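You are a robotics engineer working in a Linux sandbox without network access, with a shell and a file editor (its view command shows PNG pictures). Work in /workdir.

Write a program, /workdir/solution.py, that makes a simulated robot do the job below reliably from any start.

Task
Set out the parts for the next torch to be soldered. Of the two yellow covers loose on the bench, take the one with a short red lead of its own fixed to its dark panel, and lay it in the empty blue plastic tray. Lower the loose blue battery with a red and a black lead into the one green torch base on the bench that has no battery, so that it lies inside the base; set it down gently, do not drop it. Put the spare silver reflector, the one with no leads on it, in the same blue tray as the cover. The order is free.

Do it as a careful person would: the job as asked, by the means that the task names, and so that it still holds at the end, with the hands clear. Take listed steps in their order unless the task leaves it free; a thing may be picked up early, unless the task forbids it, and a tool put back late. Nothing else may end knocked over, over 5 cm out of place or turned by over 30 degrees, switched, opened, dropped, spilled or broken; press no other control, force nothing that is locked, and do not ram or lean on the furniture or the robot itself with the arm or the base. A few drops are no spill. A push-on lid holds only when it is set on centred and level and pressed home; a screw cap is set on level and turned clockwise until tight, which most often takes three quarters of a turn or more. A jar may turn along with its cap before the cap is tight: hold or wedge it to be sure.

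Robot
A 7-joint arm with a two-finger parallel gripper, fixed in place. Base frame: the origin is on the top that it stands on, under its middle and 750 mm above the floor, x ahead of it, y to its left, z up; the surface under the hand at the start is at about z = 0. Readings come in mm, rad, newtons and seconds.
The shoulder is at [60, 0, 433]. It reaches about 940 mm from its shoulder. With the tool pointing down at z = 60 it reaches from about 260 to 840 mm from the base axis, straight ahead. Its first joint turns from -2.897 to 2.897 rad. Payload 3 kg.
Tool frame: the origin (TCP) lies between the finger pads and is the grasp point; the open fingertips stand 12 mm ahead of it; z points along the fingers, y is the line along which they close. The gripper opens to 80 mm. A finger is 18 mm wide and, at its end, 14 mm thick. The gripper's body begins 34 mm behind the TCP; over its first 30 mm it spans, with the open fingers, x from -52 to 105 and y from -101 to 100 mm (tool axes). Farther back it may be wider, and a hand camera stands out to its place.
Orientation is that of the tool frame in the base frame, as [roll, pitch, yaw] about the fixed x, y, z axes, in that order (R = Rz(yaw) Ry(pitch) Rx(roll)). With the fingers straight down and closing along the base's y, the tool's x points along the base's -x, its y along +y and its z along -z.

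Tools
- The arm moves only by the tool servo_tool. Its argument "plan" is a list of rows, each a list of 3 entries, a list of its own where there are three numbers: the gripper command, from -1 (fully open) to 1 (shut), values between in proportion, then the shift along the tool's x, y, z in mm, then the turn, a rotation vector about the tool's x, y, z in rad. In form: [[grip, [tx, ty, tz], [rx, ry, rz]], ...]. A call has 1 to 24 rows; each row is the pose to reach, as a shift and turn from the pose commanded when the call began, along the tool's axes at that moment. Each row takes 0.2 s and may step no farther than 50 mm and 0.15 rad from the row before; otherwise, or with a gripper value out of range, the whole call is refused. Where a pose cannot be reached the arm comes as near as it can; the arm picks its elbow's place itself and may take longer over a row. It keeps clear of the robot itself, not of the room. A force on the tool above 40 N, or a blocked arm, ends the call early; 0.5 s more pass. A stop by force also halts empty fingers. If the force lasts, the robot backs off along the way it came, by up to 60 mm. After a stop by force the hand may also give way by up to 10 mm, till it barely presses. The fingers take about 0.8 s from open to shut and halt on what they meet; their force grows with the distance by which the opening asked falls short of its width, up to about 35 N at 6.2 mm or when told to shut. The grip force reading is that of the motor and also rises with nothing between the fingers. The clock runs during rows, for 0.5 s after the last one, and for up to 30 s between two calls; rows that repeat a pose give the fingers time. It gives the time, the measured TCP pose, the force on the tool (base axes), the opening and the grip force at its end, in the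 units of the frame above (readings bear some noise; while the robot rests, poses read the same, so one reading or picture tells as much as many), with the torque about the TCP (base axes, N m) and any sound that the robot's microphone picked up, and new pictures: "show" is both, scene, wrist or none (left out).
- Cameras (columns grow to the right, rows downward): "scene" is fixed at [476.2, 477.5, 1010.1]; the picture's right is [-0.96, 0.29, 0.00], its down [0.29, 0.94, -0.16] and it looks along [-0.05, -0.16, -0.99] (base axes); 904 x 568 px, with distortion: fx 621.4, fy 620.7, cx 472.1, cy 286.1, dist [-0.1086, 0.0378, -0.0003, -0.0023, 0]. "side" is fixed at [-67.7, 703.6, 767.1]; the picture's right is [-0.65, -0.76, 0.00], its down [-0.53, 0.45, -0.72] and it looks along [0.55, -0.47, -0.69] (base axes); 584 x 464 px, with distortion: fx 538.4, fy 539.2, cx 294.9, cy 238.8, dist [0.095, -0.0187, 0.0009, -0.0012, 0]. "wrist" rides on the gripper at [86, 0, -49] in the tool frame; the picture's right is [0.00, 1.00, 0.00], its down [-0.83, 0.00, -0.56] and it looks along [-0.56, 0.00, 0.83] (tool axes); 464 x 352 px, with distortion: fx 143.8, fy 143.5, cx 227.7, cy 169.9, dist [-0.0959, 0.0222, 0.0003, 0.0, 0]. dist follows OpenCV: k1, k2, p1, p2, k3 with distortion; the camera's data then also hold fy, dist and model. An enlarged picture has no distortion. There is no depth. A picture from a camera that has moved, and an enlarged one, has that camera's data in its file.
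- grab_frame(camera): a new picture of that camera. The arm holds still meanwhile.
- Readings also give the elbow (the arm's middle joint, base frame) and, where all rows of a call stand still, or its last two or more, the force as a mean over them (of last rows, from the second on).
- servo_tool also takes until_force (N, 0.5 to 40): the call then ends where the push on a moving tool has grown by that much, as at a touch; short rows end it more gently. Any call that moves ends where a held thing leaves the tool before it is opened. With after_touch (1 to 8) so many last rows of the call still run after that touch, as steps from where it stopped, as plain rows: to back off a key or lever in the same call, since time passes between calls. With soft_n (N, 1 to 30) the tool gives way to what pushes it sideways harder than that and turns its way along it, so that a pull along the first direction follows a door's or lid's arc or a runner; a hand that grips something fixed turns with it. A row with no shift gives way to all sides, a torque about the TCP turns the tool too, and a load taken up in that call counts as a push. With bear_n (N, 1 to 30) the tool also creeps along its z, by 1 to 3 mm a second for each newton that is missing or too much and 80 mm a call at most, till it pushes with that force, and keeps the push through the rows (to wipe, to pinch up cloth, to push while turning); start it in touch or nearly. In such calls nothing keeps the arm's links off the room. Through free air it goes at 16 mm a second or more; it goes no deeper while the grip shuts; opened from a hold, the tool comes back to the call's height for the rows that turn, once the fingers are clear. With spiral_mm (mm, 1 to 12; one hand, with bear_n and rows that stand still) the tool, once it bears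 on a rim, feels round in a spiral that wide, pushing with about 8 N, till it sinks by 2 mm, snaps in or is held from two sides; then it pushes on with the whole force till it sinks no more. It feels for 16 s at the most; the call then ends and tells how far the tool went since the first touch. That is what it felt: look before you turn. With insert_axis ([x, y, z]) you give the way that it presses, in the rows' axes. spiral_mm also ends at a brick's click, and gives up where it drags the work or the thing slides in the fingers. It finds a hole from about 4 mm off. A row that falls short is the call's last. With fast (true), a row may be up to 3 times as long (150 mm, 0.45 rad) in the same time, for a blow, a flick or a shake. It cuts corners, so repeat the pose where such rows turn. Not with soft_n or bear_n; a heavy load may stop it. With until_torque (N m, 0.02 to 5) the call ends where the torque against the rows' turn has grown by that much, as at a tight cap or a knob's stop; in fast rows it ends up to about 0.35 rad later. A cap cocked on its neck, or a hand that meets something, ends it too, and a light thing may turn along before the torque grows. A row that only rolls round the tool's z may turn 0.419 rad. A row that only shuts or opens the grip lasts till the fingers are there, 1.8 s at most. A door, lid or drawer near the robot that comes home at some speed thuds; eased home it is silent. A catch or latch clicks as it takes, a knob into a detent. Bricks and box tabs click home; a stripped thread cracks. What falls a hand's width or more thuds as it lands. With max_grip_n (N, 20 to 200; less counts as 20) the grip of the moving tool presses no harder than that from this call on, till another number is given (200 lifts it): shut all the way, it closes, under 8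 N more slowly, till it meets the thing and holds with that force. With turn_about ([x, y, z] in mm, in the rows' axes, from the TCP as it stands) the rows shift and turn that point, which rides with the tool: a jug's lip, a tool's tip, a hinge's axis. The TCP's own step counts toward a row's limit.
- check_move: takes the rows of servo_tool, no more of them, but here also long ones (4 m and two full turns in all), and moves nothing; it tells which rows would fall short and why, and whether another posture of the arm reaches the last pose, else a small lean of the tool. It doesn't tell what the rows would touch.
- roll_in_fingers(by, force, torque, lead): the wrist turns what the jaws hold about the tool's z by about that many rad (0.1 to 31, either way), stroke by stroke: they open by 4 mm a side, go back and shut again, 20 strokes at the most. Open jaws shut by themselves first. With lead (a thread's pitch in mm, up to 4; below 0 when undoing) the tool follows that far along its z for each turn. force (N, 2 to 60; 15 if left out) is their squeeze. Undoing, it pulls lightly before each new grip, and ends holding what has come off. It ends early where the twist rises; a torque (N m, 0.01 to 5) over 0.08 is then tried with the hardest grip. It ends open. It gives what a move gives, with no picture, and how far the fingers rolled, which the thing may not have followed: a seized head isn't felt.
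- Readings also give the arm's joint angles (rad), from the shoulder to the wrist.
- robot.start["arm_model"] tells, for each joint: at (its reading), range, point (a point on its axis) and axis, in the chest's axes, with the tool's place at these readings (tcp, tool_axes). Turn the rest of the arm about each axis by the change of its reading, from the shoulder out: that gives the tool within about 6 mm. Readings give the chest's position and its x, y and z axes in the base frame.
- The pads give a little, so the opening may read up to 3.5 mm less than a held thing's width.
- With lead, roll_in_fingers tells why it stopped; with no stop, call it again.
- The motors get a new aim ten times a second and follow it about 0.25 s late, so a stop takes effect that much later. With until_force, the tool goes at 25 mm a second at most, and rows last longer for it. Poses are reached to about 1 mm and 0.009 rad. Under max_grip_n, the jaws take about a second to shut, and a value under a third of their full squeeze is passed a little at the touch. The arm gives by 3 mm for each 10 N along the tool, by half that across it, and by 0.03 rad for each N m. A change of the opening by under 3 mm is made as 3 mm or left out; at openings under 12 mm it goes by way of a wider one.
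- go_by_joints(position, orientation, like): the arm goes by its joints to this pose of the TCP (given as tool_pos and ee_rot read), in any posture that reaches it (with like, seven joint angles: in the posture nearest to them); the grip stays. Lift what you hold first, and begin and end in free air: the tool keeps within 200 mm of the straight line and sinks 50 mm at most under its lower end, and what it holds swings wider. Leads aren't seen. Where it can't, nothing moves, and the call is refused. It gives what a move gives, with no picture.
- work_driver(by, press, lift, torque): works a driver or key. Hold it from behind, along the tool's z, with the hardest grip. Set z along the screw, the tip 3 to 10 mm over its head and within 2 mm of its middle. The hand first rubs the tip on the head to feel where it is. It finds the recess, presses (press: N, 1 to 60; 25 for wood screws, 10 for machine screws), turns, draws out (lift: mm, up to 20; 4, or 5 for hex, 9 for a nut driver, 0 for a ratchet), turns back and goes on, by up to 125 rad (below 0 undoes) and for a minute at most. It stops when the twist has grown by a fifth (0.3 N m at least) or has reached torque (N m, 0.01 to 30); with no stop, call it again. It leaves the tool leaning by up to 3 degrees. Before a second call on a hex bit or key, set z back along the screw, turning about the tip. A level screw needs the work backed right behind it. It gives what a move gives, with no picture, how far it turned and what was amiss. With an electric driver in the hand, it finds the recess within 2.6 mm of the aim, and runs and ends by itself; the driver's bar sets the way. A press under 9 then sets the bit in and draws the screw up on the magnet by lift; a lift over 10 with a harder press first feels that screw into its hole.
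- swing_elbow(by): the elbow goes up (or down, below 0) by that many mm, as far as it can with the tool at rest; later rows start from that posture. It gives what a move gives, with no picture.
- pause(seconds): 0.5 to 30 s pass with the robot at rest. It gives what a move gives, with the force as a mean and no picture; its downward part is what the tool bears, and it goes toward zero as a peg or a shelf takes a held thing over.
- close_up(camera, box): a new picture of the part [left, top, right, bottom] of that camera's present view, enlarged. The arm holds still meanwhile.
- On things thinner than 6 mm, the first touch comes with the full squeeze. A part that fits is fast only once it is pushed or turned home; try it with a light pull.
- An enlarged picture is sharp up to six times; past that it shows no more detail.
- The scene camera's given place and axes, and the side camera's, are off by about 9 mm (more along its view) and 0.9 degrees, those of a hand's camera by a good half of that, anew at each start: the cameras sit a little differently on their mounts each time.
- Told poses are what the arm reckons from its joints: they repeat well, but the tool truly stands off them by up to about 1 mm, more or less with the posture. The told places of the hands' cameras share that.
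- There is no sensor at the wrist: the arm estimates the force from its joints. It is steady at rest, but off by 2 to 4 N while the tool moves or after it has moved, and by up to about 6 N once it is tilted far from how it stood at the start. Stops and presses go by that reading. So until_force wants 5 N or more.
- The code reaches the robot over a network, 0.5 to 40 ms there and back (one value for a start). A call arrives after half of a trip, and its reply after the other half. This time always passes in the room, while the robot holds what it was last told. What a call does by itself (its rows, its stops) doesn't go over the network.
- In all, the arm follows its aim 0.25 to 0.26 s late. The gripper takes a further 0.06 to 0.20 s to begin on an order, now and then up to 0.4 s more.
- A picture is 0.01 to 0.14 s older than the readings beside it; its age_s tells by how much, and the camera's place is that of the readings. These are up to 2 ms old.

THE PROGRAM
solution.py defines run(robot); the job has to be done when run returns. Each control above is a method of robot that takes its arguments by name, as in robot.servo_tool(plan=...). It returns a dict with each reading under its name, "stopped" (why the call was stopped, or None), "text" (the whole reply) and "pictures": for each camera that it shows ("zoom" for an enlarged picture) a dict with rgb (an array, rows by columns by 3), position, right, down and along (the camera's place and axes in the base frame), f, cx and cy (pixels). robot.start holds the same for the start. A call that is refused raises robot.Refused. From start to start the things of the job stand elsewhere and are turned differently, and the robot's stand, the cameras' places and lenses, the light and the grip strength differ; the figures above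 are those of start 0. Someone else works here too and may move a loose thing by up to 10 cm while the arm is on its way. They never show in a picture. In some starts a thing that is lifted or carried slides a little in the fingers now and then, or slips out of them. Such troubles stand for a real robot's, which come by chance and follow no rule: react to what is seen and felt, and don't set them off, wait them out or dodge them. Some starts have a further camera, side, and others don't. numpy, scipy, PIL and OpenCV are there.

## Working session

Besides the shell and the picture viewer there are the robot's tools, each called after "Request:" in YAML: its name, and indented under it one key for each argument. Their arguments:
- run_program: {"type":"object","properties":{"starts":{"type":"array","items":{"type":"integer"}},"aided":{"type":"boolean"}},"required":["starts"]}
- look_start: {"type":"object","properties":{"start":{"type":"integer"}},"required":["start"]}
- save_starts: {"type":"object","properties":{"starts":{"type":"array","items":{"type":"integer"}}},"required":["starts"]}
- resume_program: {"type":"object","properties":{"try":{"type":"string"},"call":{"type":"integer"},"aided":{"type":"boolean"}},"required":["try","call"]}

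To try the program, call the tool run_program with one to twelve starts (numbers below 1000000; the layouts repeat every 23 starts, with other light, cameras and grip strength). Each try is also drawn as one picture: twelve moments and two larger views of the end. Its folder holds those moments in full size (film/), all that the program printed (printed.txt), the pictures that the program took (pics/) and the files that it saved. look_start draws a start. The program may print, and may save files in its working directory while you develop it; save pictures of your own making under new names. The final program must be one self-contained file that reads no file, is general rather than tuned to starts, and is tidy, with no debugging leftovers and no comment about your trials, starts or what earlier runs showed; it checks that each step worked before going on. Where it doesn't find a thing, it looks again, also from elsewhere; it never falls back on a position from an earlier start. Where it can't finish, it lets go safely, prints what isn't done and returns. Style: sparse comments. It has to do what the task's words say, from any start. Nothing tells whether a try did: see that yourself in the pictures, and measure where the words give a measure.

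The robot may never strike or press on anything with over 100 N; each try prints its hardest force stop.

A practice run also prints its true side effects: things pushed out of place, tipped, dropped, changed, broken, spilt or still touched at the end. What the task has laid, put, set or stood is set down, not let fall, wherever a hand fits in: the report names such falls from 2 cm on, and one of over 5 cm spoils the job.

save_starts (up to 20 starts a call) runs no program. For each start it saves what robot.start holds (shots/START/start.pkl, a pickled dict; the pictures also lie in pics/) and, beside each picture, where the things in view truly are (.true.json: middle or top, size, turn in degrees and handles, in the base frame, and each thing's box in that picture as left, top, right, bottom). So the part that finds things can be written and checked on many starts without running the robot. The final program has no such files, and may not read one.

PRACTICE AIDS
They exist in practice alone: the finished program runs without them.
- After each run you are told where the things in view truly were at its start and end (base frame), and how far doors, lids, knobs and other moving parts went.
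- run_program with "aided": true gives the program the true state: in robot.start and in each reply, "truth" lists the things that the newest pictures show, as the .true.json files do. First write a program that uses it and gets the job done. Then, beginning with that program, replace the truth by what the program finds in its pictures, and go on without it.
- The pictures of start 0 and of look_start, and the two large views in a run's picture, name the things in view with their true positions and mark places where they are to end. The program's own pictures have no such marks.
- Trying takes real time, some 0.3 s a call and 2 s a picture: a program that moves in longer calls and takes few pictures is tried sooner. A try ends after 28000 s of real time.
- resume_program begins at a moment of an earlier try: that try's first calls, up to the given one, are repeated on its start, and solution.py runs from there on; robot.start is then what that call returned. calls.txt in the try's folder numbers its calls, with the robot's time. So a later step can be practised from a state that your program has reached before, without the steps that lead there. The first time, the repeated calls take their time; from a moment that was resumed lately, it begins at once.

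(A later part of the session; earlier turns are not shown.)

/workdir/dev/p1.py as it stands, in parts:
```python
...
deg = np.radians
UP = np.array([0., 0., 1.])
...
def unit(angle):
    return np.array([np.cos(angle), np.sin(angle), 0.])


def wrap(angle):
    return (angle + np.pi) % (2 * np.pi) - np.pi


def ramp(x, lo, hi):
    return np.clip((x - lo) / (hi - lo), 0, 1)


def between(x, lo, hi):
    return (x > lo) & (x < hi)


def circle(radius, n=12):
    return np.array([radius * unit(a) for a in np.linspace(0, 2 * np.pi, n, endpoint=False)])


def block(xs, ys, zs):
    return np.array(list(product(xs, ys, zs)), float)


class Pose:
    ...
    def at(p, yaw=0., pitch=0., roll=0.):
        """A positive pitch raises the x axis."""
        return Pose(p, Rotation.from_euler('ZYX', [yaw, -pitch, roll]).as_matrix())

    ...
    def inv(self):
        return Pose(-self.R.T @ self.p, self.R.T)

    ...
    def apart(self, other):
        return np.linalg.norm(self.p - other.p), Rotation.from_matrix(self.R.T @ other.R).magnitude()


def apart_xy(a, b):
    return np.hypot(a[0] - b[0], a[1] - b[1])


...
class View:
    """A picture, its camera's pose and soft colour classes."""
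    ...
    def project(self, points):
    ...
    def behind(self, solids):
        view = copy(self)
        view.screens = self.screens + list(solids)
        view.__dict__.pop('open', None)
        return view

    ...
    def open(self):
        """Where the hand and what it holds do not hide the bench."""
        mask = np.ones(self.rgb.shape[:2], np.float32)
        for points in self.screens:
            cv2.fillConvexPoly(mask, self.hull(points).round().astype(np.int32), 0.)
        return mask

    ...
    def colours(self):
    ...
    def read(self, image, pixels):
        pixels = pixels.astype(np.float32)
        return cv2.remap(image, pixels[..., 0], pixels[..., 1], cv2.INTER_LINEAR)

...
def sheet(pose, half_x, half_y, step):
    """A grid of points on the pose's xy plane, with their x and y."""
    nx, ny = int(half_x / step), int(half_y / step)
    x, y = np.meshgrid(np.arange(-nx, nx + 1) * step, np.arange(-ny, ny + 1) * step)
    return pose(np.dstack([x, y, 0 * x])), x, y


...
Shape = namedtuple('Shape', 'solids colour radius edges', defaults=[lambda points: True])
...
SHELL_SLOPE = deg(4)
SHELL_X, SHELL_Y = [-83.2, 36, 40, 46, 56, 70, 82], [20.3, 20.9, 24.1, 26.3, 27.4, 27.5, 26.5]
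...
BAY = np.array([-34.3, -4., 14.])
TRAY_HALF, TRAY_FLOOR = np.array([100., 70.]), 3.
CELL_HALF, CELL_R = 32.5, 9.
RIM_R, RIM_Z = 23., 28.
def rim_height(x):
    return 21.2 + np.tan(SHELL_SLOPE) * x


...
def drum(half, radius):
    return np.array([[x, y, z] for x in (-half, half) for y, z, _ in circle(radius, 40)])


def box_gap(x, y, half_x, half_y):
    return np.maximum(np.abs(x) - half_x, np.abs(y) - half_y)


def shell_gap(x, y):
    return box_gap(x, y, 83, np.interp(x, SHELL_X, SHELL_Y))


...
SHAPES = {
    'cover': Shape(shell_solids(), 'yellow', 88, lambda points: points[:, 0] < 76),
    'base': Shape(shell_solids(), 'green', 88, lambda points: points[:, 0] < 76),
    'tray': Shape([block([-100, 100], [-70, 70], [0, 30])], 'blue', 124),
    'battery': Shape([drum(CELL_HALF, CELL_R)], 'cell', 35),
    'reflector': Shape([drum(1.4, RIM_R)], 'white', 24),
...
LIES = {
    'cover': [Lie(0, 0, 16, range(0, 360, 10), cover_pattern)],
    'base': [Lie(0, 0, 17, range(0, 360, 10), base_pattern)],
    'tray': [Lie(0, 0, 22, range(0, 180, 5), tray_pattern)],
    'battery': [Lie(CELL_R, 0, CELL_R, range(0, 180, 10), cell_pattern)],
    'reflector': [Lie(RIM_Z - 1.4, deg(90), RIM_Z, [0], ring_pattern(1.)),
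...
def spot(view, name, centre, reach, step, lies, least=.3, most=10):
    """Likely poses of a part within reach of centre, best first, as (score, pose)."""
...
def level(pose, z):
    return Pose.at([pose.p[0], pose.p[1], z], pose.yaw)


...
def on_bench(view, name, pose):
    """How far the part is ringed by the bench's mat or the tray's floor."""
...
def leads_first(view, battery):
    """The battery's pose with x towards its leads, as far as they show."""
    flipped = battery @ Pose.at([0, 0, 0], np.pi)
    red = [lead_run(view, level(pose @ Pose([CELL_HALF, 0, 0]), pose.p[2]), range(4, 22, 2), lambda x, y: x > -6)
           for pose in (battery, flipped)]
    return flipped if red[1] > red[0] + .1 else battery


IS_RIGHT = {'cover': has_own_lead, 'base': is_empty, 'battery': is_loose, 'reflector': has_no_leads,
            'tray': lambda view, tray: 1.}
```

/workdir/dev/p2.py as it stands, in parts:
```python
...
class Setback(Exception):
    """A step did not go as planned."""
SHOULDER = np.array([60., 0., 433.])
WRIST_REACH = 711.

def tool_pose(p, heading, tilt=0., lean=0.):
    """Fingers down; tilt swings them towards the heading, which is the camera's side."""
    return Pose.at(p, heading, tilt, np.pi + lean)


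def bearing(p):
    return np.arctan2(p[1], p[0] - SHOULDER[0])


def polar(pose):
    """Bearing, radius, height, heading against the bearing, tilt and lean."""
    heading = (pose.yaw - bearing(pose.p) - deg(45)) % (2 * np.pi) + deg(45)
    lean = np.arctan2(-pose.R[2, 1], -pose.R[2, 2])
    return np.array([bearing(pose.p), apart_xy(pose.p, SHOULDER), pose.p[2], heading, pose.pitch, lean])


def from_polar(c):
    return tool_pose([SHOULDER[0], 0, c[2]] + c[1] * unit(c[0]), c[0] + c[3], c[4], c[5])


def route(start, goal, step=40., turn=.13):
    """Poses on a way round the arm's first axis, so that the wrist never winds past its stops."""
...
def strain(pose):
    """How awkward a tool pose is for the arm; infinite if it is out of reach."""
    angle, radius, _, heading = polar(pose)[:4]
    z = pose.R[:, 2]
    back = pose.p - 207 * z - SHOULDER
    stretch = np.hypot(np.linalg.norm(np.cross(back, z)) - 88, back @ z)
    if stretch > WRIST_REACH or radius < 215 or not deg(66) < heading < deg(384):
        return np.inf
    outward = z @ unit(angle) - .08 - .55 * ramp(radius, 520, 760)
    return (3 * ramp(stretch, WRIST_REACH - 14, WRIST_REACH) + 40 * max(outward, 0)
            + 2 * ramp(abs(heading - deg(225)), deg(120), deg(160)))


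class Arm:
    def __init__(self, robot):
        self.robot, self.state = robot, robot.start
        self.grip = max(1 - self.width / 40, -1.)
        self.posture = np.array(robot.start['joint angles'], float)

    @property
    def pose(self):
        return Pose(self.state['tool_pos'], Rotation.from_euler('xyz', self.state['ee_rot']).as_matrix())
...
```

```bash
cd /workdir/dev; python3 - <<'E'
s=open('p2.py').read()
s=s.replace("WRIST_REACH = 711.","WRIST_REACH = 718.")
s=s.replace("3 * ramp(stretch, WRIST_REACH - 14, WRIST_REACH)","2 * ramp(stretch, WRIST_REACH - 16, WRIST_REACH)")
a=s.index("class Arm:")
s=s[:a]+'''def finger_solids(opening):
    solids = []
    for side in (-1, 1):
        y = lambda *widths: side * (opening / 2 + np.array(widths))
        solids.append(block([-9.5, 9.5], y(-.5, 15), [-6, 12]))
        solids.append(np.vstack([block([-11, 11], y(6, 17), [-5]), block([-12, 12], y(8, 38), [-34])]))
    return solids


def pad_solids(opening):
    """What the hand's camera sees of the dark finger pads."""
    solids = []
    for side in (-1, 1):
        y = lambda *widths: side * (opening / 2 + np.array(widths))
        solids.append(block([8.75], y(0, 8.6), [-5.6, 10]))
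        solids.append(np.vstack([block([-7.3, 8.75], y(0, 7.1), [-5.6]), block([-7.3, 8.75], y(0), [10])]))
    return solids


def fingertips(opening):
    return block([-7, 7], np.outer([-1, 1], opening / 2 + np.array([1, 7, 14])).ravel(), [12])


PALM = block([-20, 21], np.linspace(-101, 101, 11), [-33])
HAND = np.vstack([PALM, block([-52, -36, 80, 108], [-15, 15], [-44])])


class Arm:
    def __init__(self, robot):
        self.robot, self.state = robot, robot.start
        self.grip = max(1 - self.width / 40, -1.)
        self.posture = np.array(robot.start['joint angles'], float)

    @property
    def pose(self):
        return Pose(self.state['tool_pos'], Rotation.from_euler('xyz', self.state['ee_rot']).as_matrix())

    @property
    def width(self):
        return float(self.state['width'])

    def rows(self, poses):
        here = self.pose.inv
        return [[self.grip, step.p.tolist(), Rotation.from_matrix(step.R).as_rotvec().tolist()]
                for step in (here @ pose for pose in poses)]

    def can_reach(self, goal):
        poses = route(self.pose, goal + 40 * UP, 90, .4) + [goal]
        return 'would fall short' not in self.robot.check_move(plan=self.rows(poses[-24:]))['text']

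    def follow(self, poses, **options):
        """True if all poses were passed without a stop."""
        for k in range(0, len(poses), 24):
            self.state = self.robot.servo_tool(plan=self.rows(poses[k:k + 24]), **options)
            if self.state['stopped']:
                return False
        return True

    def go(self, *goals):
        poses = [self.pose]
        for goal in goals:
            poses += route(poses[-1], goal)
        if not self.follow(poses[1:] + poses[-1:]):
            raise Setback('a move was stopped: ' + self.state['stopped'])
        distance, turn = self.pose.apart(goals[-1])
        if distance > 8 or turn > .06:
            raise Setback('a move fell short')

    def travel(self, goal, height):
        """Up to at least this height, across, and down to the goal."""
        ends = [pose + max(height - pose.p[2], 0) * UP for pose in (self.pose, goal)]
        self.go(*ends, goal)

    def rise(self, by):
        self.follow(route(self.pose, self.pose + by * UP, 12))

    def lower(self, goal, step, force):
        """Goes down till the goal or a lasting touch; returns the height still to go."""
        for _ in range(4):
            before = self.pose.p[2]
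            if self.follow(route(self.pose, goal, step) + [goal], until_force=force):
                break
            if before - self.pose.p[2] < 1.5 or self.pose.p[2] - goal.p[2] < 2:
                break
        return self.pose.p[2] - goal.p[2]

    def set_opening(self, opening):
        self.grip = float(np.clip(1 - opening / 40, -1, 1))
        self.follow([self.pose] * 2)

    def unwind(self):
        """Back to the posture of the start, turned towards where the hand is."""
        turn = bearing(self.pose.p)
        home = from_polar([turn, 480, 280, np.pi, 0, 0])
        like = np.r_[turn, self.posture[1:6], 0.]
        self.state = self.robot.go_by_joints(position=home.p.tolist(), like=like.tolist(),
                                             orientation=Rotation.from_matrix(home.R).as_euler('xyz').tolist())


class Cameras:
    def __init__(self, robot, arm):
        self.robot, self.arm, self.first = robot, arm, robot.start['pictures']
        self.mount = arm.pose.inv @ View(self.first['wrist']).camera
        self.correction, self.confidence = Pose(), 0.

    def fixed(self, camera):
        return View(self.robot.grab_frame(camera=camera)['pictures'][camera])

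    def picture(self, points):
        if points is None:
            return self.robot.grab_frame(camera='wrist')['pictures']['wrist']
        view = View(self.first['wrist'], self.arm.pose @ self.mount @ self.correction)
        pixels = np.clip(view.project(points), 0, view.size)
        half = view.size / 2 * max((np.ptp(pixels, axis=0) / view.size).max(), 1 / 6)
        middle = np.clip((pixels.min(0) + pixels.max(0)) / 2, half, view.size - half)
        box = np.r_[middle - half, middle + half].round().astype(int).tolist()
        return self.robot.close_up(camera='wrist', box=box)['pictures']['zoom']

    def wrist(self, points=None):
        """The hand camera's view, enlarged round the points if there are any."""
        view, tool = View(self.picture(points)), self.arm.pose
        view.camera = view.camera @ self.correction
        view.screens = [tool(solid) for solid in finger_solids(self.arm.width) + [np.vstack([PALM, PALM - 25 * UP])]]
        return view

    def calibrate(self):
        """Finds how the hand's camera really sits, from where it sees the finger pads."""
        opening = self.arm.width
        view = View(self.picture(self.arm.pose(block([-12, 12], [-opening / 2 - 18, opening / 2 + 18], [-12, 18]))), Pose())
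        pads = Shape([self.mount.inv(solid) for solid in pad_solids(opening)], 'dark', 0,
                     lambda points: np.abs(self.mount(points)[:, 1]) > opening / 2 + 2.5)
        pose, share = fit([(view, pads)], Pose(), [5, 5, 5, .005, .005, .005], (14, 9, 5, 2.5, 1.5), 1.)
        if share > self.confidence:
            self.correction, self.confidence = pose.inv, share


class Bench:
    """Rough heights of what stands about, judged from colours and sizes."""
    STEP, HALF = 4., 1100.
    FLAT, PART, FIXTURE, MACHINE = 3., 36., 58., 105.
    SPREAD = np.vstack([np.zeros((1, 3)), circle(4, 6), circle(9, 8)])[:, None, :2]

    def __init__(self):
        self.points = sheet(Pose(6 * UP), self.HALF, self.HALF, self.STEP)[0]
        self.heights = np.full(self.points.shape[:2], self.FIXTURE)

    def wider(self, mask, width):
        disc = cv2.getStructuringElement(cv2.MORPH_ELLIPSE, (int(width / self.STEP) | 1,) * 2)
        return cv2.morphologyEx(mask.astype(np.uint8), cv2.MORPH_OPEN, disc) > 0

    def note(self, view, reach, tray=None):
        pixels = view.project(self.points)
        seen = view.read(view.open, pixels) > .99
        seen &= np.linalg.norm(self.points[..., :2] - view.camera.p[:2], axis=2) < reach
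        shows = {name: seen & (view.read(view.colours[name], pixels) > .5)
                 for name in ('mat', 'yellow', 'green', 'blue', 'dark')}
        taken = seen & ~shows['mat']
        foreign = taken & ~(shows['yellow'] | shows['green'] | shows['blue'])
        heights = np.select([self.wider(shows['dark'], 44), self.wider(foreign, 44), self.wider(taken, 12), taken],
                            [self.MACHINE, self.FIXTURE, self.PART, self.FLAT], 0.)
        if tray is not None:
            x, y, _ = np.moveaxis(tray.inv(self.points), -1, 0)
            heights[shows['blue'] & (box_gap(x, y, *TRAY_HALF) < -4)] = 0.
        self.heights[seen] = heights[seen]

    def clear(self, view, solids):
        """Takes a thing off the map, with the ground that it hides in this view."""
        hidden = view.read(view.open - view.behind(solids).open, view.project(self.points)) > .01
        self.heights[cv2.dilate(hidden.astype(np.uint8), np.ones((3, 3))) > 0] = 0.

    def excess(self, points):
        """How far things may stand above each point, for several small shifts of the points."""
        cells = np.clip((points[:, :2] + self.SPREAD + self.HALF) / self.STEP + .5, 0, len(self.heights) - 1).astype(int)
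        return self.heights[cells[..., 1], cells[..., 0]] - points[:, 2]

    def crowding(self, points):
        risk = ramp(self.excess(points), -2, 8)
        return 3 * risk.max(1).mean() + 3 * risk.mean()
'''
open('p2.py','w').write(s)
E
cat > p3.py <<'E'


# ---------------------------------------------------------------- grasps and places

# tool: the tool's pose in the part's frame; widths: what the fingers may read once shut.
Grasp = namedtuple('Grasp', 'tool opening widths cost')

HOVER, TRAVEL_Z, LOOK_HEIGHT = 40., 140., 235.
SEAT = Pose.at(BAY, 0, SHELL_SLOPE)
RESTING = {'cover': [5, 5, 1, .01, .01, .1], 'base': [5, 5, 1, .01, .01, .1], 'tray': [5, 5, 1, 0, 0, .1],
           'battery': [5, 5, .7, 0, .01, .1], 'reflector': [1, 5, 5, 0, .02, .02]}
FALLEN = {'cover': [5, 5, 8, .15, .12, .1], 'battery': [5, 5, 8, 0, .15, .1], 'reflector': [5, 5, 5, 0, .2, .2]}
IN_HAND = {'cover': [6, 2, 6, .05, .15, .04], 'battery': [5, 5, 5, 0, .15, .05], 'reflector': [5, 5, 5, 0, .2, .2]}


def cover_grasps(cover):
    for x, flip, tilt, lean in product(range(10, -70, -15), (0, np.pi), deg([0, 8, 15, 25, 35]), deg([0, -4, 4, -8, 8])):
        cost = abs(x) / 100 + 2 * tilt + 3 * abs(lean)
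        yield Grasp(tool_pose([x, 0, rim_height(x) + 2], flip, tilt, lean), 54, (33, 45), cost)


def reflector_grasps(reflector):
    """Across the rim, on its level diameter if it lies tipped."""
    upright = abs(reflector.pitch) > deg(65)
    headings = deg(range(0, 360, 15)) if upright else reflector.yaw + np.array([0, np.pi])
    p = np.r_[reflector.p[:2], max(reflector.p[2] - 1.5, 12.8)]
    for heading, tilt in product(headings, deg([0, 15, 30])):
        cost = 4 * tilt + .3 * abs(wrap(heading - bearing(p) - deg(225)))
        yield Grasp(reflector.inv @ tool_pose(p, heading, tilt), 64, (39, 50), cost)


def side_grasps(battery):
    for x, flip, tilt in product((0, -13, 13, -26, 26, -29, 29), (0, np.pi), deg([0, 10, 20, 28, 35, 41])):
        tips = 12 * np.cos(tilt) + 7 * np.sin(tilt)
        yield Grasp(tool_pose([x, 0, tips - 5.3], flip, tilt), 32, (13, 22), 4 + abs(x) / 30 + 2 * tilt)


def end_grasps(base):
    """By the top of the end faces, which leaves room to push the battery into its clip."""
    for heading in deg([-90, 90]):
        tool = tool_pose([0, 0, 15.5], heading)
        yield Grasp(tool, 80, (60, 69), strain(base @ SEAT @ tool))


def resting(name, pose):
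    """How the part would rest on level ground, lying as it does now."""
    lie = min(LIES[name], key=lambda lie: abs(lie.pitch - pose.pitch))
    return Pose.at(lie.z * UP, 0, lie.pitch)


def footprint(name):
    """The ground that a part needs; the battery also needs room for fingers at its ends."""
    if name == 'cover':
        x = np.linspace(-83, 82, 18)
        return np.vstack([np.c_[x, side * np.interp(x, SHELL_X, SHELL_Y), 2 + 0 * x] for side in (-1, 0, 1)])
    if name == 'battery':
        return block(np.linspace(-60, 60, 16), [-16, -8, 0, 8, 16], [2])
    return np.vstack([circle(RIM_R, 16), circle(RIM_R / 2, 8)]) + 2 * UP


def tray_places(name):
    """Places in the tray's frame that leave room for the other part."""
    if name == 'cover':
        return [Pose.at([0, y, TRAY_FLOOR], yaw) for y in (-22, 22) for yaw in (0, np.pi)]
    return [Pose.at([x, y, TRAY_FLOOR], yaw) for x in range(-60, 61, 20) for y in (-36, -30, 0, 30, 36)
            for yaw in deg(range(0, 360, 15))]


def bench_places(near):
    places = [from_polar([bearing(near) + a, r, 0, 0, 0, 0]).p
              for a, r in product(deg(np.arange(-24, 25, 2.5)), range(400, 730, 24))]
    return [Pose.at(p, bearing(p) + yaw) for p in places for yaw in deg(range(0, 360, 30))]


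def solids_of(name, pose):
    if name == 'reflector':
        return [pose(np.vstack([drum(1.4, RIM_R), drum(1, 12) - [26, 0, 0]]))]
    return [pose(solid) for solid in SHAPES[name].solids]


def surroundings(name, pose, margin):
    return np.vstack(solids_of(name, pose))[::3, None] + circle(margin, 6)


# ---------------------------------------------------------------- the job

class Job:
    def __init__(self, robot):
        self.arm = Arm(robot)
        self.cameras = Cameras(robot, self.arm)
        self.bench = Bench()
        self.where, self.seen_in = {}, {}
        self.fresh, self.handled = set(), set()
        self.holding = self.grasp = self.held = None
        self.overview = None
        self.seated = False
        camera = View(robot.start['pictures']['scene']).camera
        self.middle = camera.p - camera.R[:, 2] * camera.p[2] / camera.R[2, 2]

    # ---- finding

    def guesses(self, name, view, centre, reach):
        lies = LIES[name] if name in self.handled else LIES[name][:1]
        step = 2. if SHAPES[name].radius < 50 else 3.
        ranked = [(score * (.3 + .7 * ramp(on_bench(view, name, pose), .1, .6))
                   * (.7 + .3 * self.is_right(name, view, pose)), pose)
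                  for score, pose in spot(view, name, centre, reach, step, lies)
                  if apart_xy(pose.p, SHOULDER) < 930]
        return [pose for score, pose in sorted(ranked, key=lambda r: -r[0])[:3] if score > .2]

    def is_right(self, name, view, pose):
        base = self.where.get('base')
        if 'battery' in self.handled and name in ('base', 'battery'):
            x, y, _ = base.inv(pose.p)
            if shell_gap(x, y) < 6:
                return 1.
        return IS_RIGHT[name](view, pose)

    def examine(self, name, guess):
        """The part's pose from a close-up, or None if something else is there."""
        view = self.view(guess.p + circle(SHAPES[name].radius + 28))
        lies = LIES[name] if name in self.handled else LIES[name][:1]
        starts = [pose for lie in lies for _, pose in spot(view, name, guess.p, 25, 1.5, [lie], most=1)]
        sigmas = [RESTING[name]] + [FALLEN[name]] * (name in self.handled)
        fits = [(share - .1 * k, pose) for start in starts for k, sigma in enumerate(sigmas)
                for pose, share in [fit([(view, SHAPES[name])], start, sigma)]]
        if not fits:
            return None
        share, pose = max(fits, key=lambda f: f[0])
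        if share < .5 or on_bench(view, name, pose) < .12 or self.is_right(name, view, pose) < .6:
            return None
        self.seen_in[name] = view
        return leads_first(view, pose) if name == 'battery' else pose

    def view(self, points=None):
        view = self.cameras.wrist(points)
        return view.behind(solids_of(self.holding, self.arm.pose @ self.held)) if self.holding else view

    def look_over(self, p):
        """Brings the hand's camera above p and maps what it sees."""
        arm, mount = self.arm, self.cameras.mount
        aside = 150 if self.holding == 'cover' else 0
        if aside or apart_xy(arm.pose(mount.p), p) > 35 or abs(arm.pose(mount.p)[2] - LOOK_HEIGHT) > 10:
            options = []
            for heading, inward in product(deg(range(135, 361, 15)), (0, 30, 60, 100, 150, 220)):
                tool = tool_pose([0, 0, 0], bearing(p) + heading, deg(15))
                camera = np.r_[p[:2], LOOK_HEIGHT] - inward * unit(bearing(p)) + aside * tool.R[:, 1]
                tool = tool + (camera - tool(mount.p))
                options.append((strain(tool) + inward / 30 + .3 * abs(heading - polar(arm.pose)[3]), tool))
            arm.travel(min(options, key=lambda o: o[0])[1], TRAVEL_Z)
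        if not self.holding:
            if arm.width < 76:
                arm.set_opening(80)
            if self.cameras.confidence < .85:
                self.cameras.calibrate()
        view = self.view()
        self.bench.note(view, 330, self.where.get('tray'))
        return view

    def search(self, name, p):
        for guess in self.guesses(name, self.look_over(p), p, 160):
            pose = self.examine(name, guess)
            if pose is not None:
                return pose
        return None

    def survey(self):
        """Swings the arm out of the scene camera's way for a picture of the whole bench."""
        self.arm.travel(from_polar([bearing(self.middle) - deg(65), 350, 320, np.pi, 0, 0]), 260)
        self.overview = self.cameras.fixed('scene')
        self.bench.note(self.overview, 900)

    def likely_places(self, name):
        """The last known place, then what the fixed cameras suggest, then the bench at large."""
        if name in self.where:
            yield self.where[name].p
        elif self.overview is not None:
            yield from (pose.p for pose in self.guesses(name, self.overview, self.middle, 650))
        if not self.holding:
            self.survey()
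        for camera in ('scene', 'side'):
            if camera in self.cameras.first:
                yield from (pose.p for pose in self.guesses(name, self.cameras.fixed(camera), self.middle, 650))
        for turn, radius in product(deg([-20, 0, 20]), (380, 590, 800)):
            yield from_polar([bearing(self.middle) + turn, radius, 0, 0, 0, 0]).p

    def find(self, name):
        if name in self.fresh:
            return self.where[name]
        for p in self.likely_places(name):
            pose = self.search(name, p)
            if pose is not None and apart_xy(pose.p, p) > 45:
                pose = self.search(name, pose.p)
            if pose is not None:
                self.where[name] = pose
                self.fresh.add(name)
                return pose
        raise Setback(f'the {name} was not found')

    def confirm(self, name):
        """Checks from close by that the part is still where it was seen, and refines its pose."""
        pose, shape = self.where[name], SHAPES[name]
        view = self.view(surroundings(name, pose, 12).reshape(-1, 3))
        sigma = FALLEN[name] if name in self.handled else RESTING[name]
        alone, share = fit([(view, shape)], pose, RESTING[name])
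        if share < .42 or pose.apart(alone)[0] > (12 if name in self.handled else 5):
            self.fresh.discard(name)
            return False
        self.where[name] = fit([(view, shape), (self.seen_in[name], shape)], alone, sigma, (5, 2.5, 1.5))[0]
        return True

    # ---- handling

    def effort(self, tool, opening):
        cost = strain(tool)
        if np.isfinite(cost):
            cost += self.bench.crowding(tool(fingertips(opening))) + self.bench.crowding(tool(HAND))
        return cost

    def choose(self, options):
        """Of (cost, tool pose, choice), the cheapest choice that the arm can reach."""
        for cost, tool, choice in sorted(options, key=lambda o: o[0])[:8]:
            if np.isfinite(cost) and self.arm.can_reach(tool):
                return choice
        raise Setback('no pose within reach')

    def pick(self, name, grasps):
        arm, pose = self.arm, self.where[name]
        self.bench.clear(self.seen_in[name], solids_of(name, pose))
        grasp = self.choose([(g.cost + self.effort(pose @ g.tool, g.opening), pose @ g.tool, g) for g in grasps])
        arm.set_opening(grasp.opening)
        arm.travel(pose @ grasp.tool + HOVER * UP, TRAVEL_Z)
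        if not self.confirm(name):
            raise Setback(f'the {name} has been moved')
        tool = self.where[name] @ grasp.tool
        self.fresh.clear()
        arm.go(tool + (HOVER - 8) * UP)
        if arm.lower(tool, 4, 6) > 4:
            raise Setback(f'the fingers met something at the {name}')
        self.handled.add(name)
        arm.set_opening(0)
        if not between(arm.width, *grasp.widths):
            arm.set_opening(grasp.opening)
            raise Setback(f'the fingers did not close on the {name} properly')
        self.holding, self.grasp, self.held = name, grasp, grasp.tool.inv
        arm.rise(HOVER)
        self.check_hold()

    def check_grip(self):
        if self.arm.width < self.grasp.widths[0] - 4:
            name, self.holding = self.holding, None
            self.where[name] = self.arm.pose @ self.held
            raise Setback(f'the {name} slipped out')

    def check_hold(self):
        """Measures how the part lies in the fingers now."""
        self.check_grip()
        name, tool = self.holding, self.arm.pose
        view = self.cameras.wrist(surroundings(name, tool @ self.held, 15).reshape(-1, 3))
        best = (0., None)
        for x, z in ((0, 0), (0, 10), (12, 0), (-12, 0), (12, 10), (-12, 10)):
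            pose, share = fit([(view, SHAPES[name])], tool @ (self.held + [x, 0, z]), IN_HAND[name])
            best = max(best, (share, pose), key=lambda b: b[0])
            if share > .7:
                break
        if best[0] > .45:
            self.held = tool.inv @ best[1]

    def carry(self, goal):
        """Takes the part to just above its goal, no higher than it needs to clear the bench."""
        tool = goal @ self.held.inv
        points = np.vstack(solids_of(self.holding, self.held) + [fingertips(self.arm.width), HAND])
        flat = [pose + (-pose.p[2]) * UP for pose in route(self.arm.pose, tool, 20, .1)]
        height = max(self.bench.excess(pose(points)).max() for pose in flat) + 8
        self.arm.travel(tool + HOVER * UP, min(max(height, tool.p[2] + HOVER), TRAVEL_Z))
        self.check_hold()

    def set_down(self, goal, force=5, beyond=6):
        """Lowers the part till it bears, and lets go; returns how far it stopped above its goal."""
        arm, name = self.arm, self.holding
        tool = goal @ self.held.inv
        arm.go(tool + (HOVER - 6) * UP)
        if arm.lower(tool + 10 * UP, 4, 6) > 6:
            arm.rise(25)
            raise Setback(f'the {name} met something on its way down')
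        self.check_grip()
        arm.lower(tool + (-beyond) * UP, 1, force)
        self.check_grip()
        short = arm.pose.p[2] - tool.p[2]
        self.where[name] = arm.pose @ self.held
        arm.set_opening(min(arm.width + (7 if arm.width > 55 else 13), 80))
        self.holding = None
        self.fresh.clear()
        arm.rise(HOVER + 10)
        return short

    def best_place(self, places, extra=lambda goal: 0.):
        name = self.holding
        rest, needs = resting(name, self.where[name]), footprint(name)
        ground = sorted(((2 * self.bench.crowding(place(needs)) + extra(place @ rest), place @ rest) for place in places),
                        key=lambda g: g[0])
        options = []
        for cost, goal in ground[:900]:
            tool = goal @ self.held.inv
            options.append((cost + self.effort(tool, self.arm.width + 13) + .2 * abs(polar(tool)[3] - deg(225)), tool, goal))
        return self.choose(options)

    def put(self, target, place, **options):
        """Sets the held part down on the target, which is found again if it has been moved."""
        for _ in range(4):
            goal = place(self.where[target])
            self.carry(goal)
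            relative = self.where[target].inv @ goal
            if self.confirm(target):
                return self.set_down(self.where[target] @ relative, **options)
            self.find(target)
        raise Setback(f'the {target} does not stay in place')

    def put_aside(self):
        """Sets the held part down on free mat, where it can be grasped from above."""
        name, here = self.holding, self.arm.pose.p
        near = self.where['base'].p if name == 'battery' else here
        ends = list(end_grasps(self.where['base'])) if name == 'battery' else []

        def extra(goal):
            next_grasp = min((g.cost + strain(goal @ g.tool) for g in ends), default=0.)
            return next_grasp + (apart_xy(goal.p, near) + apart_xy(goal.p, here)) / 600

        self.bench.note(self.view(), 250)
        for _ in range(3):
            goal = self.best_place(bench_places(near), extra)
            self.carry(goal)
            self.bench.note(self.view(), 200)
            if self.bench.crowding(level(goal, 0)(footprint(name))) < 2:
                break
        self.set_down(goal)

    def press_home(self, battery):
        """Presses the battery into its clip with shut fingertips; True if it gives way down to its seat."""
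        arm, seat = self.arm, self.where['base'] @ SEAT
        tip = np.r_[battery.p[:2], seat.p[2] + CELL_R + 12]
        tools = [tool_pose(tip, seat.yaw + heading) for heading in deg([-90, 90])]
        tool = self.choose([(strain(tool), tool, tool) for tool in tools])
        arm.set_opening(0)
        arm.travel(tool + HOVER * UP, TRAVEL_Z)
        if not self.confirm('base'):
            raise Setback('the base has been moved')
        self.fresh.clear()
        arm.lower(tool + 14 * UP, 4, 6)
        arm.lower(tool + (-3) * UP, 1, 12)
        short = arm.pose.p[2] - tool.p[2]
        arm.rise(HOVER)
        return short < 3

    # ---- steps: each returns True only on seeing that nothing is left to do

    def into_tray(self, name):
        tray, pose = self.find('tray'), self.find(name)
        x, y, z = tray.inv(np.vstack(solids_of(name, pose))).T
        if box_gap(x, y, *TRAY_HALF).max() < 3 and z.min() < TRAY_FLOOR + 10:
            return True
        self.pick(name, cover_grasps(pose) if name == 'cover' else reflector_grasps(pose))
        self.put('tray', lambda tray: self.best_place([tray @ place for place in tray_places(name)]))
        return False

    def into_base(self, name):
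        base, battery = self.find('base'), self.find(name)
        offset = (base @ SEAT).inv @ battery
        if abs(offset.p[0]) < 5 and abs(offset.p[1]) < 5 and abs(offset.R[1, 0]) < .12:
            if self.seated:
                return True
            if self.presses < 2:
                self.presses += 1
                self.seated = self.press_home(battery)
                return False
        self.seated, self.presses = False, 0
        self.pick(name, [*end_grasps(base), *side_grasps(battery)])
        if self.arm.width > 55:
            self.seated = self.put('base', lambda base: base @ SEAT, force=12, beyond=2) < 3
        else:
            self.put_aside()
        return False

    def recover(self):
        """Leaves the hand empty and clear of the bench."""
        self.fresh.clear()
        for _ in range(3):
            try:
                if self.holding:
                    self.check_grip()
                    self.put_aside()
                if self.arm.pose.p[2] < 80:
                    self.arm.rise(HOVER)
                if abs(self.arm.state['joint angles'][4]) > 1.7:
                    self.arm.rise(100)
                    self.arm.unwind()
                return
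            except (Setback, self.arm.robot.Refused) as trouble:
                print(trouble)

    def work_at(self, name):
        """Returns whether the step is done and whether anything had to be done for it."""
        step = self.into_base if name == 'battery' else self.into_tray
        for attempt in range(10):
            try:
                if step(name):
                    return True, attempt > 0
            except (Setback, self.arm.robot.Refused) as trouble:
                print(trouble)
                self.recover()
        return False, True


def run(robot):
    job = Job(robot)
    job.survey()
    for _ in range(3):
        results = {name: job.work_at(name) for name in ('cover', 'reflector', 'battery')}
        if not any(worked for _, worked in results.values()):
            break
    missing = [name for name, (done, _) in results.items() if not done]
    print('Not done: ' + ', '.join(missing) if missing else 'All three parts are in place.')
E
sed -i 's/        self.seated = False\n        camera/XX/' p3.py
python3 - <<'E'
s=open('p3.py').read()
s=s.replace("        self.seated = False\n        camera","        self.seated, self.presses = False, 0\n        camera")
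open('p3.py','w').write(s)
E
cat > dbg.py <<'E'


# ---- dev logging
import builtins, pickle, time, traceback
_NM={'cover':'cover with a red lead','base':'empty torch base','tray':'finished goods tray','battery':'wired battery','reflector':'spare reflector'}
_S=dict(n=0,t=0,T={},depth=0)
def log(*a): open('log.txt','a').write('%3d %5.1f %s'%(_S['n'],_S['t'],' '*_S['depth'])+' '.join(map(_f,a))+'\n')
def _f(a):
    if isinstance(a,Pose): return '<%.1f %.1f %.1f y%.1f p%.1f r%.1f>'%(*a.p,np.degrees(a.yaw),np.degrees(a.pitch),np.degrees(np.arctan2(a.R[2,1],a.R[2,2])))
    if isinstance(a,(float,np.floating)): return '%.2f'%a
    if isinstance(a,np.ndarray): return str(np.round(a,1).tolist()) if a.size<8 else '[..]'
    if isinstance(a,(list,tuple)): return '('+' '.join(map(_f,a[:5]))+')' if len(a)<9 else '(%d)'%len(a)
    if a is None or isinstance(a,(str,int,bool,np.bool_)): return str(a)
    return '.'
def print(*a): log('!!',*map(str,a)); builtins.print('[%d]'%_S['n'],*[str(x)[:110] for x in a])
class _Robot:
    def __init__(s,r): s.r=r; s.start=r.start; s.Refused=r.Refused
    def __getattr__(s,k):
        def call(**kw):
            out=getattr(s.r,k)(**kw); _S['n']+=1; _S['t']=out.get('t',_S['t'])
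            for t in out.get('truth',[]):
                if 'yaw' in t: _S['T'][t['name']]=t
            if k=='check_move':
                if 'fall short' in out['text']: log('check',out['text'][:300].replace('\n',' '))
            elif out.get('stopped'): log('stop',out['stopped'][:90],np.array(out['tool_pos']),np.array(out['ft_force']),out['width'])
            if k=='servo_tool':
                for l in out['text'].split('\n'):
                    if any(w in l for w in('sound','heard','short','thud','click')): log('TEXT',l[:200])
            return out
        return call
def _trace(cls,name,after=None):
    fn=getattr(cls,name)
    def w(self,*a,**k):
        _S['depth']+=1
        try: r=fn(self,*a,**k)
        finally: _S['depth']-=1
        log(name,*a,'->',r,*(after(self,*a) if after else ())); return r
    setattr(cls,name,w)
def _truth(j,name,*a):
    t=_S['T'].get(_NM[name]); return ('|',j.where.get(name))+(('true',np.array(t['centre']),t['yaw'],t['tilt']) if t else ())
def _hold(j):
    d=j.grasp.tool@j.held; return ('slide',j.grasp.tool.inv.R@d.p,np.degrees(j.grasp.tool.inv.R@Rotation.from_matrix(d.R).as_rotvec()),'w',j.arm.width,'z',j.arm.pose.p[2])
for _n in('examine','confirm'): _trace(Job,_n,_truth)
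_trace(Job,'check_hold',_hold)
for _n in('choose','set_down','press_home','survey','into_tray','into_base'): _trace(Job,_n)
_trace(Job,'look_over',lambda j,p:(np.array(j.arm.state['joint angles']),))
_trace(Arm,'lower',lambda a,*k:(np.array(a.state['ft_force']),a.width,np.array(a.state['joint angles'])))
_trace(Cameras,'calibrate',lambda c:(c.correction.p,c.confidence))
_fit=fit
def fit(sights,start,*a,**k):
    r=_fit(sights,start,*a,**k); log('  fit',sights[0][1].colour,len(sights),r[1],'moved',start.apart(r[0])[0]); return r
_choose=Job.choose
def _ch(self,options):
    o=sorted(options,key=lambda o:o[0]); log('  options',[(c,np.degrees(polar(t))[3:],polar(t)[1]) for c,t,_ in o[:2]]); 
    cv2.imwrite('map%03d.png'%_S['n'],np.clip(self.bench.heights[::-1]**.5*24,0,255).astype(np.uint8))
    return _choose(self,options)
Job.choose=_ch
_run=run
def run(robot):
    try: _run(_Robot(robot))
    except Exception: log(traceback.format_exc()); builtins.print(traceback.format_exc()[-500:])
E
cat > mk.sh <<'E'
cd /workdir/dev
if [ "$1" = final ]; then cat p1.py p2.py p3.py > ../solution.py; else cat p1.py p2.py p3.py dbg.py > ../solution.py; fi
python3 -c "import ast;ast.parse(open('../solution.py').read())"; wc -l ../solution.py
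E
sh mk.sh
```

```text
1149 ../solution.py
```

Request:
run_program:
  starts: [17]
  aided: true

```text
start 17: the program ran to its end; ended at 10 s after 6 calls; force stops 0; side effects: none; picture: runs/012_start17/film.png
truly, at the start (base frame, mm): cover with a red lead middle [704.0, 537.0, 10.0], turned -5.0 degrees; finished goods tray middle [249.0, 328.0, 15.0], turned -146.0 degrees; wired battery middle [781.0, 480.0, 9.0], turned 19.0 degrees; empty torch base middle [602.0, 327.0, 11.0], turned -1.0 degrees; spare reflector middle [419.0, 355.0, 14.0], turned 105.0 degrees; conveyor switch middle [56.0, 572.0, 69.0], turned to -24.0 degrees (shut -24.0, open 24.0); reflector middle [373.0, 530.0, 17.0], turned to -0.0 degrees (shut 0.0, open 360.0); reflector middle [337.0, 578.0, 17.0], turned to -0.1 degrees (shut 0.0, open 360.0); reflector middle [305.0, 681.0, 15.0], turned to 0.0 degrees (shut 0.0, open 360.0); reflector middle [399.0, 657.0, 15.0], turned to -0.0 degrees (shut 0.0, open 360.0); grey soldering station plug middle [-70.0, 483.0, 14.0], turned 0.0 degrees; green torch base middle [463.0, 590.0, 11.0], turned -160.0 degrees; green torch base middle [507.0, 541.0, 11.0], turned -156.0 degrees
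truly, at the end (base frame, mm): cover with a red lead middle [704.0, 537.0, 10.0], turned -5.0 degrees; finished goods tray middle [249.0, 328.0, 15.0], turned -146.0 degrees; wired battery middle [781.0, 480.0, 9.0], turned 19.0 degrees; empty torch base middle [602.0, 327.0, 11.0], turned -1.0 degrees; spare reflector middle [419.0, 355.0, 14.0], turned 105.0 degrees; reflector middle [373.0, 530.0, 17.0], turned to -0.0 degrees (shut 0.0, open 360.0); reflector middle [337.0, 578.0, 17.0], turned to -0.1 degrees (shut 0.0, open 360.0); conveyor switch middle [56.0, 572.0, 69.0], turned to -24.0 degrees (shut -24.0, open 24.0); green torch base middle [463.0, 590.0, 11.0], turned -160.0 degrees; green torch base middle [507.0, 541.0, 11.0], turned -156.0 degrees; battery clip middle [567.0, 334.0, 14.0], slid to -0.0 (shut 0.0, open 2.0); reflector middle [399.0, 657.0, 15.0], turned to -0.0 degrees (shut 0.0, open 360.0); reflector middle [305.0, 681.0, 15.0], turned to 0.0 degrees (shut 0.0, open 360.0); led strip middle [583.0, 520.0, 1.0], turned -65.0 degrees; led strip middle [607.0, 519.0, 2.0], turned -134.0 degrees; led strip middle [594.0, 578.0, 2.0], turned -58.0 degrees
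truly, parts that move: conveyor switch turns from -24 (shut) to 24 (open) degrees: -24 at the start, -24 to -24 on the way, -24 at the end; reflector turns from 0 (shut) to 360 (open) degrees: -0 at the start, -0 to -0 on the way, -0 at the end; reflector turns from 0 (shut) to 360 (open) degrees: -0.1 at the start, -0.1 to -0.1 on the way, -0.1 at the end; reflector turns from 0 (shut) to 360 (open) degrees: 0 at the start, 0 to 0 on the way, 0 at the end; reflector turns from 0 (shut) to 360 (open) degrees: -0 at the start, -0 to -0 on the way, -0 at the end; reflector lead turns from 0 (shut) to 360 (open) degrees: 0 at the start, 0 to 0 on the way, 0 at the end; reflector lead turns from 0 (shut) to 360 (open) degrees: 0 at the start, 0 to 0 on the way, 0 at the end; reflector lug slides from 0 (shut) to 2 (open) mm: -0 at the start, -0 to -0 on the way, -0 at the end
ay, pose = self.find('tray'), self.find(name)
                 ~~~~~~~~~^^^^^^^^
  File "solution.py", line 857, in find
    pose = self.search(name, p)
  File "solution.py", line 828, in search
    pose = self.examine(name, guess)
  File "solution.py", line 1123, in w
    try: r=fn(self,*a,**k)
           ~~^^^^^^^^^^^^^
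  File "solution.py", line 790, in examine
    sigmas = [RESTING[name]] + [FALLEN[name]] * (name in self.handled)
                                ~~~~~~^^^^^^
KeyError: 'tray'
```

```bash
cd /workdir/dev; python3 - <<'E'
s=open('p3.py').read()
s=s.replace("[RESTING[name]] + [FALLEN[name]] * (name in self.handled)","[RESTING[name], FALLEN[name]] if name in self.handled else [RESTING[name]]")
open('p3.py','w').write(s)
E
sh mk.sh; wc -l p?.py
```

```text
1149 ../solution.py
  434 p1.py
  232 p2.py
  422 p3.py
 1088 total
```

Request:
run_program:
  starts: [17]
  aided: true

```text
start 17: the program ran to its end; ended at 146 s after 131 calls; force stops 0; side effects: none; picture: runs/013_start17/film.png
truly, at the start (base frame, mm): cover with a red lead middle [704.0, 537.0, 10.0], turned -5.0 degrees; finished goods tray middle [249.0, 328.0, 15.0], turned -146.0 degrees; wired battery middle [781.0, 480.0, 9.0], turned 19.0 degrees; empty torch base middle [602.0, 327.0, 11.0], turned -1.0 degrees; spare reflector middle [419.0, 355.0, 14.0], turned 105.0 degrees; conveyor switch middle [56.0, 572.0, 69.0], turned to -24.0 degrees (shut -24.0, open 24.0); reflector middle [373.0, 530.0, 17.0], turned to -0.0 degrees (shut 0.0, open 360.0); reflector middle [337.0, 578.0, 17.0], turned to -0.1 degrees (shut 0.0, open 360.0); reflector middle [305.0, 681.0, 15.0], turned to 0.0 degrees (shut 0.0, open 360.0); reflector middle [399.0, 657.0, 15.0], turned to -0.0 degrees (shut 0.0, open 360.0); grey soldering station plug middle [-70.0, 483.0, 14.0], turned 0.0 degrees; green torch base middle [463.0, 590.0, 11.0], turned -160.0 degrees; green torch base middle [507.0, 541.0, 11.0], turned -156.0 degrees
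truly, at the end (base frame, mm): cover with a red lead middle [226.0, 313.0, 12.0], turned -57.0 degrees; finished goods tray middle [243.0, 327.0, 15.0], turned -144.0 degrees; wired battery middle [565.0, 322.0, 15.0], turned -2.0 degrees; empty torch base middle [598.0, 324.0, 11.0], turned -2.0 degrees; spare reflector middle [290.0, 309.0, 17.0], turned 66.0 degrees; red lead middle [221.0, 318.0, 13.0], turned to -0.4 degrees (shut 0.0, open 360.0); red lead middle [226.0, 305.0, 15.0], turned to -0.9 degrees (shut 0.0, open 360.0); red lead middle [231.0, 293.0, 16.0], turned to -1.6 degrees (shut 0.0, open 360.0); reflector middle [373.0, 530.0, 17.0], turned to -0.0 degrees (shut 0.0, open 360.0); reflector middle [337.0, 578.0, 17.0], turned to -0.1 degrees (shut 0.0, open 360.0); conveyor switch middle [56.0, 572.0, 69.0], turned to -24.0 degrees (shut -24.0, open 24.0); battery clip middle [563.0, 334.0, 14.0], slid to 0.9 (shut 0.0, open 2.0); green torch base middle [507.0, 541.0, 11.0], turned -156.0 degrees; green torch base middle [463.0, 590.0, 11.0], turned -160.0 degrees; reflector middle [399.0, 657.0, 15.0], turned to -0.0 degrees (shut 0.0, open 360.0); reflector middle [305.0, 681.0, 15.0], turned to 0.0 degrees (shut 0.0, open 360.0)
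truly, parts that move: conveyor switch turns from -24 (shut) to 24 (open) degrees: -24 at the start, -24 to -24 on the way, -24 at the end; reflector turns from 0 (shut) to 360 (open) degrees: -0 at the start, -0 to -0 on the way, -0 at the end; reflector turns from 0 (shut) to 360 (open) degrees: -0.1 at the start, -0.1 to -0.1 on the way, -0.1 at the end; reflector turns from 0 (shut) to 360 (open) degrees: 0 at the start, 0 to 0 on the way, 0 at the end; reflector turns from 0 (shut) to 360 (open) degrees: -0 at the start, -0 to -0 on the way, -0 at the end; reflector lead turns from 0 (shut) to 360 (open) degrees: 0 at the start, 0 to 0 on the way, 0 at the end; reflector lead turns from 0 (shut) to 360 (open) degrees: 0 at the start, 0 to 0 on the way, 0 at the end; reflector lug slides from 0 (shut) to 2 (open) mm: -0 at the start, -0 to -0 on the way, -0 at the end
[131] All three parts are in place.
```

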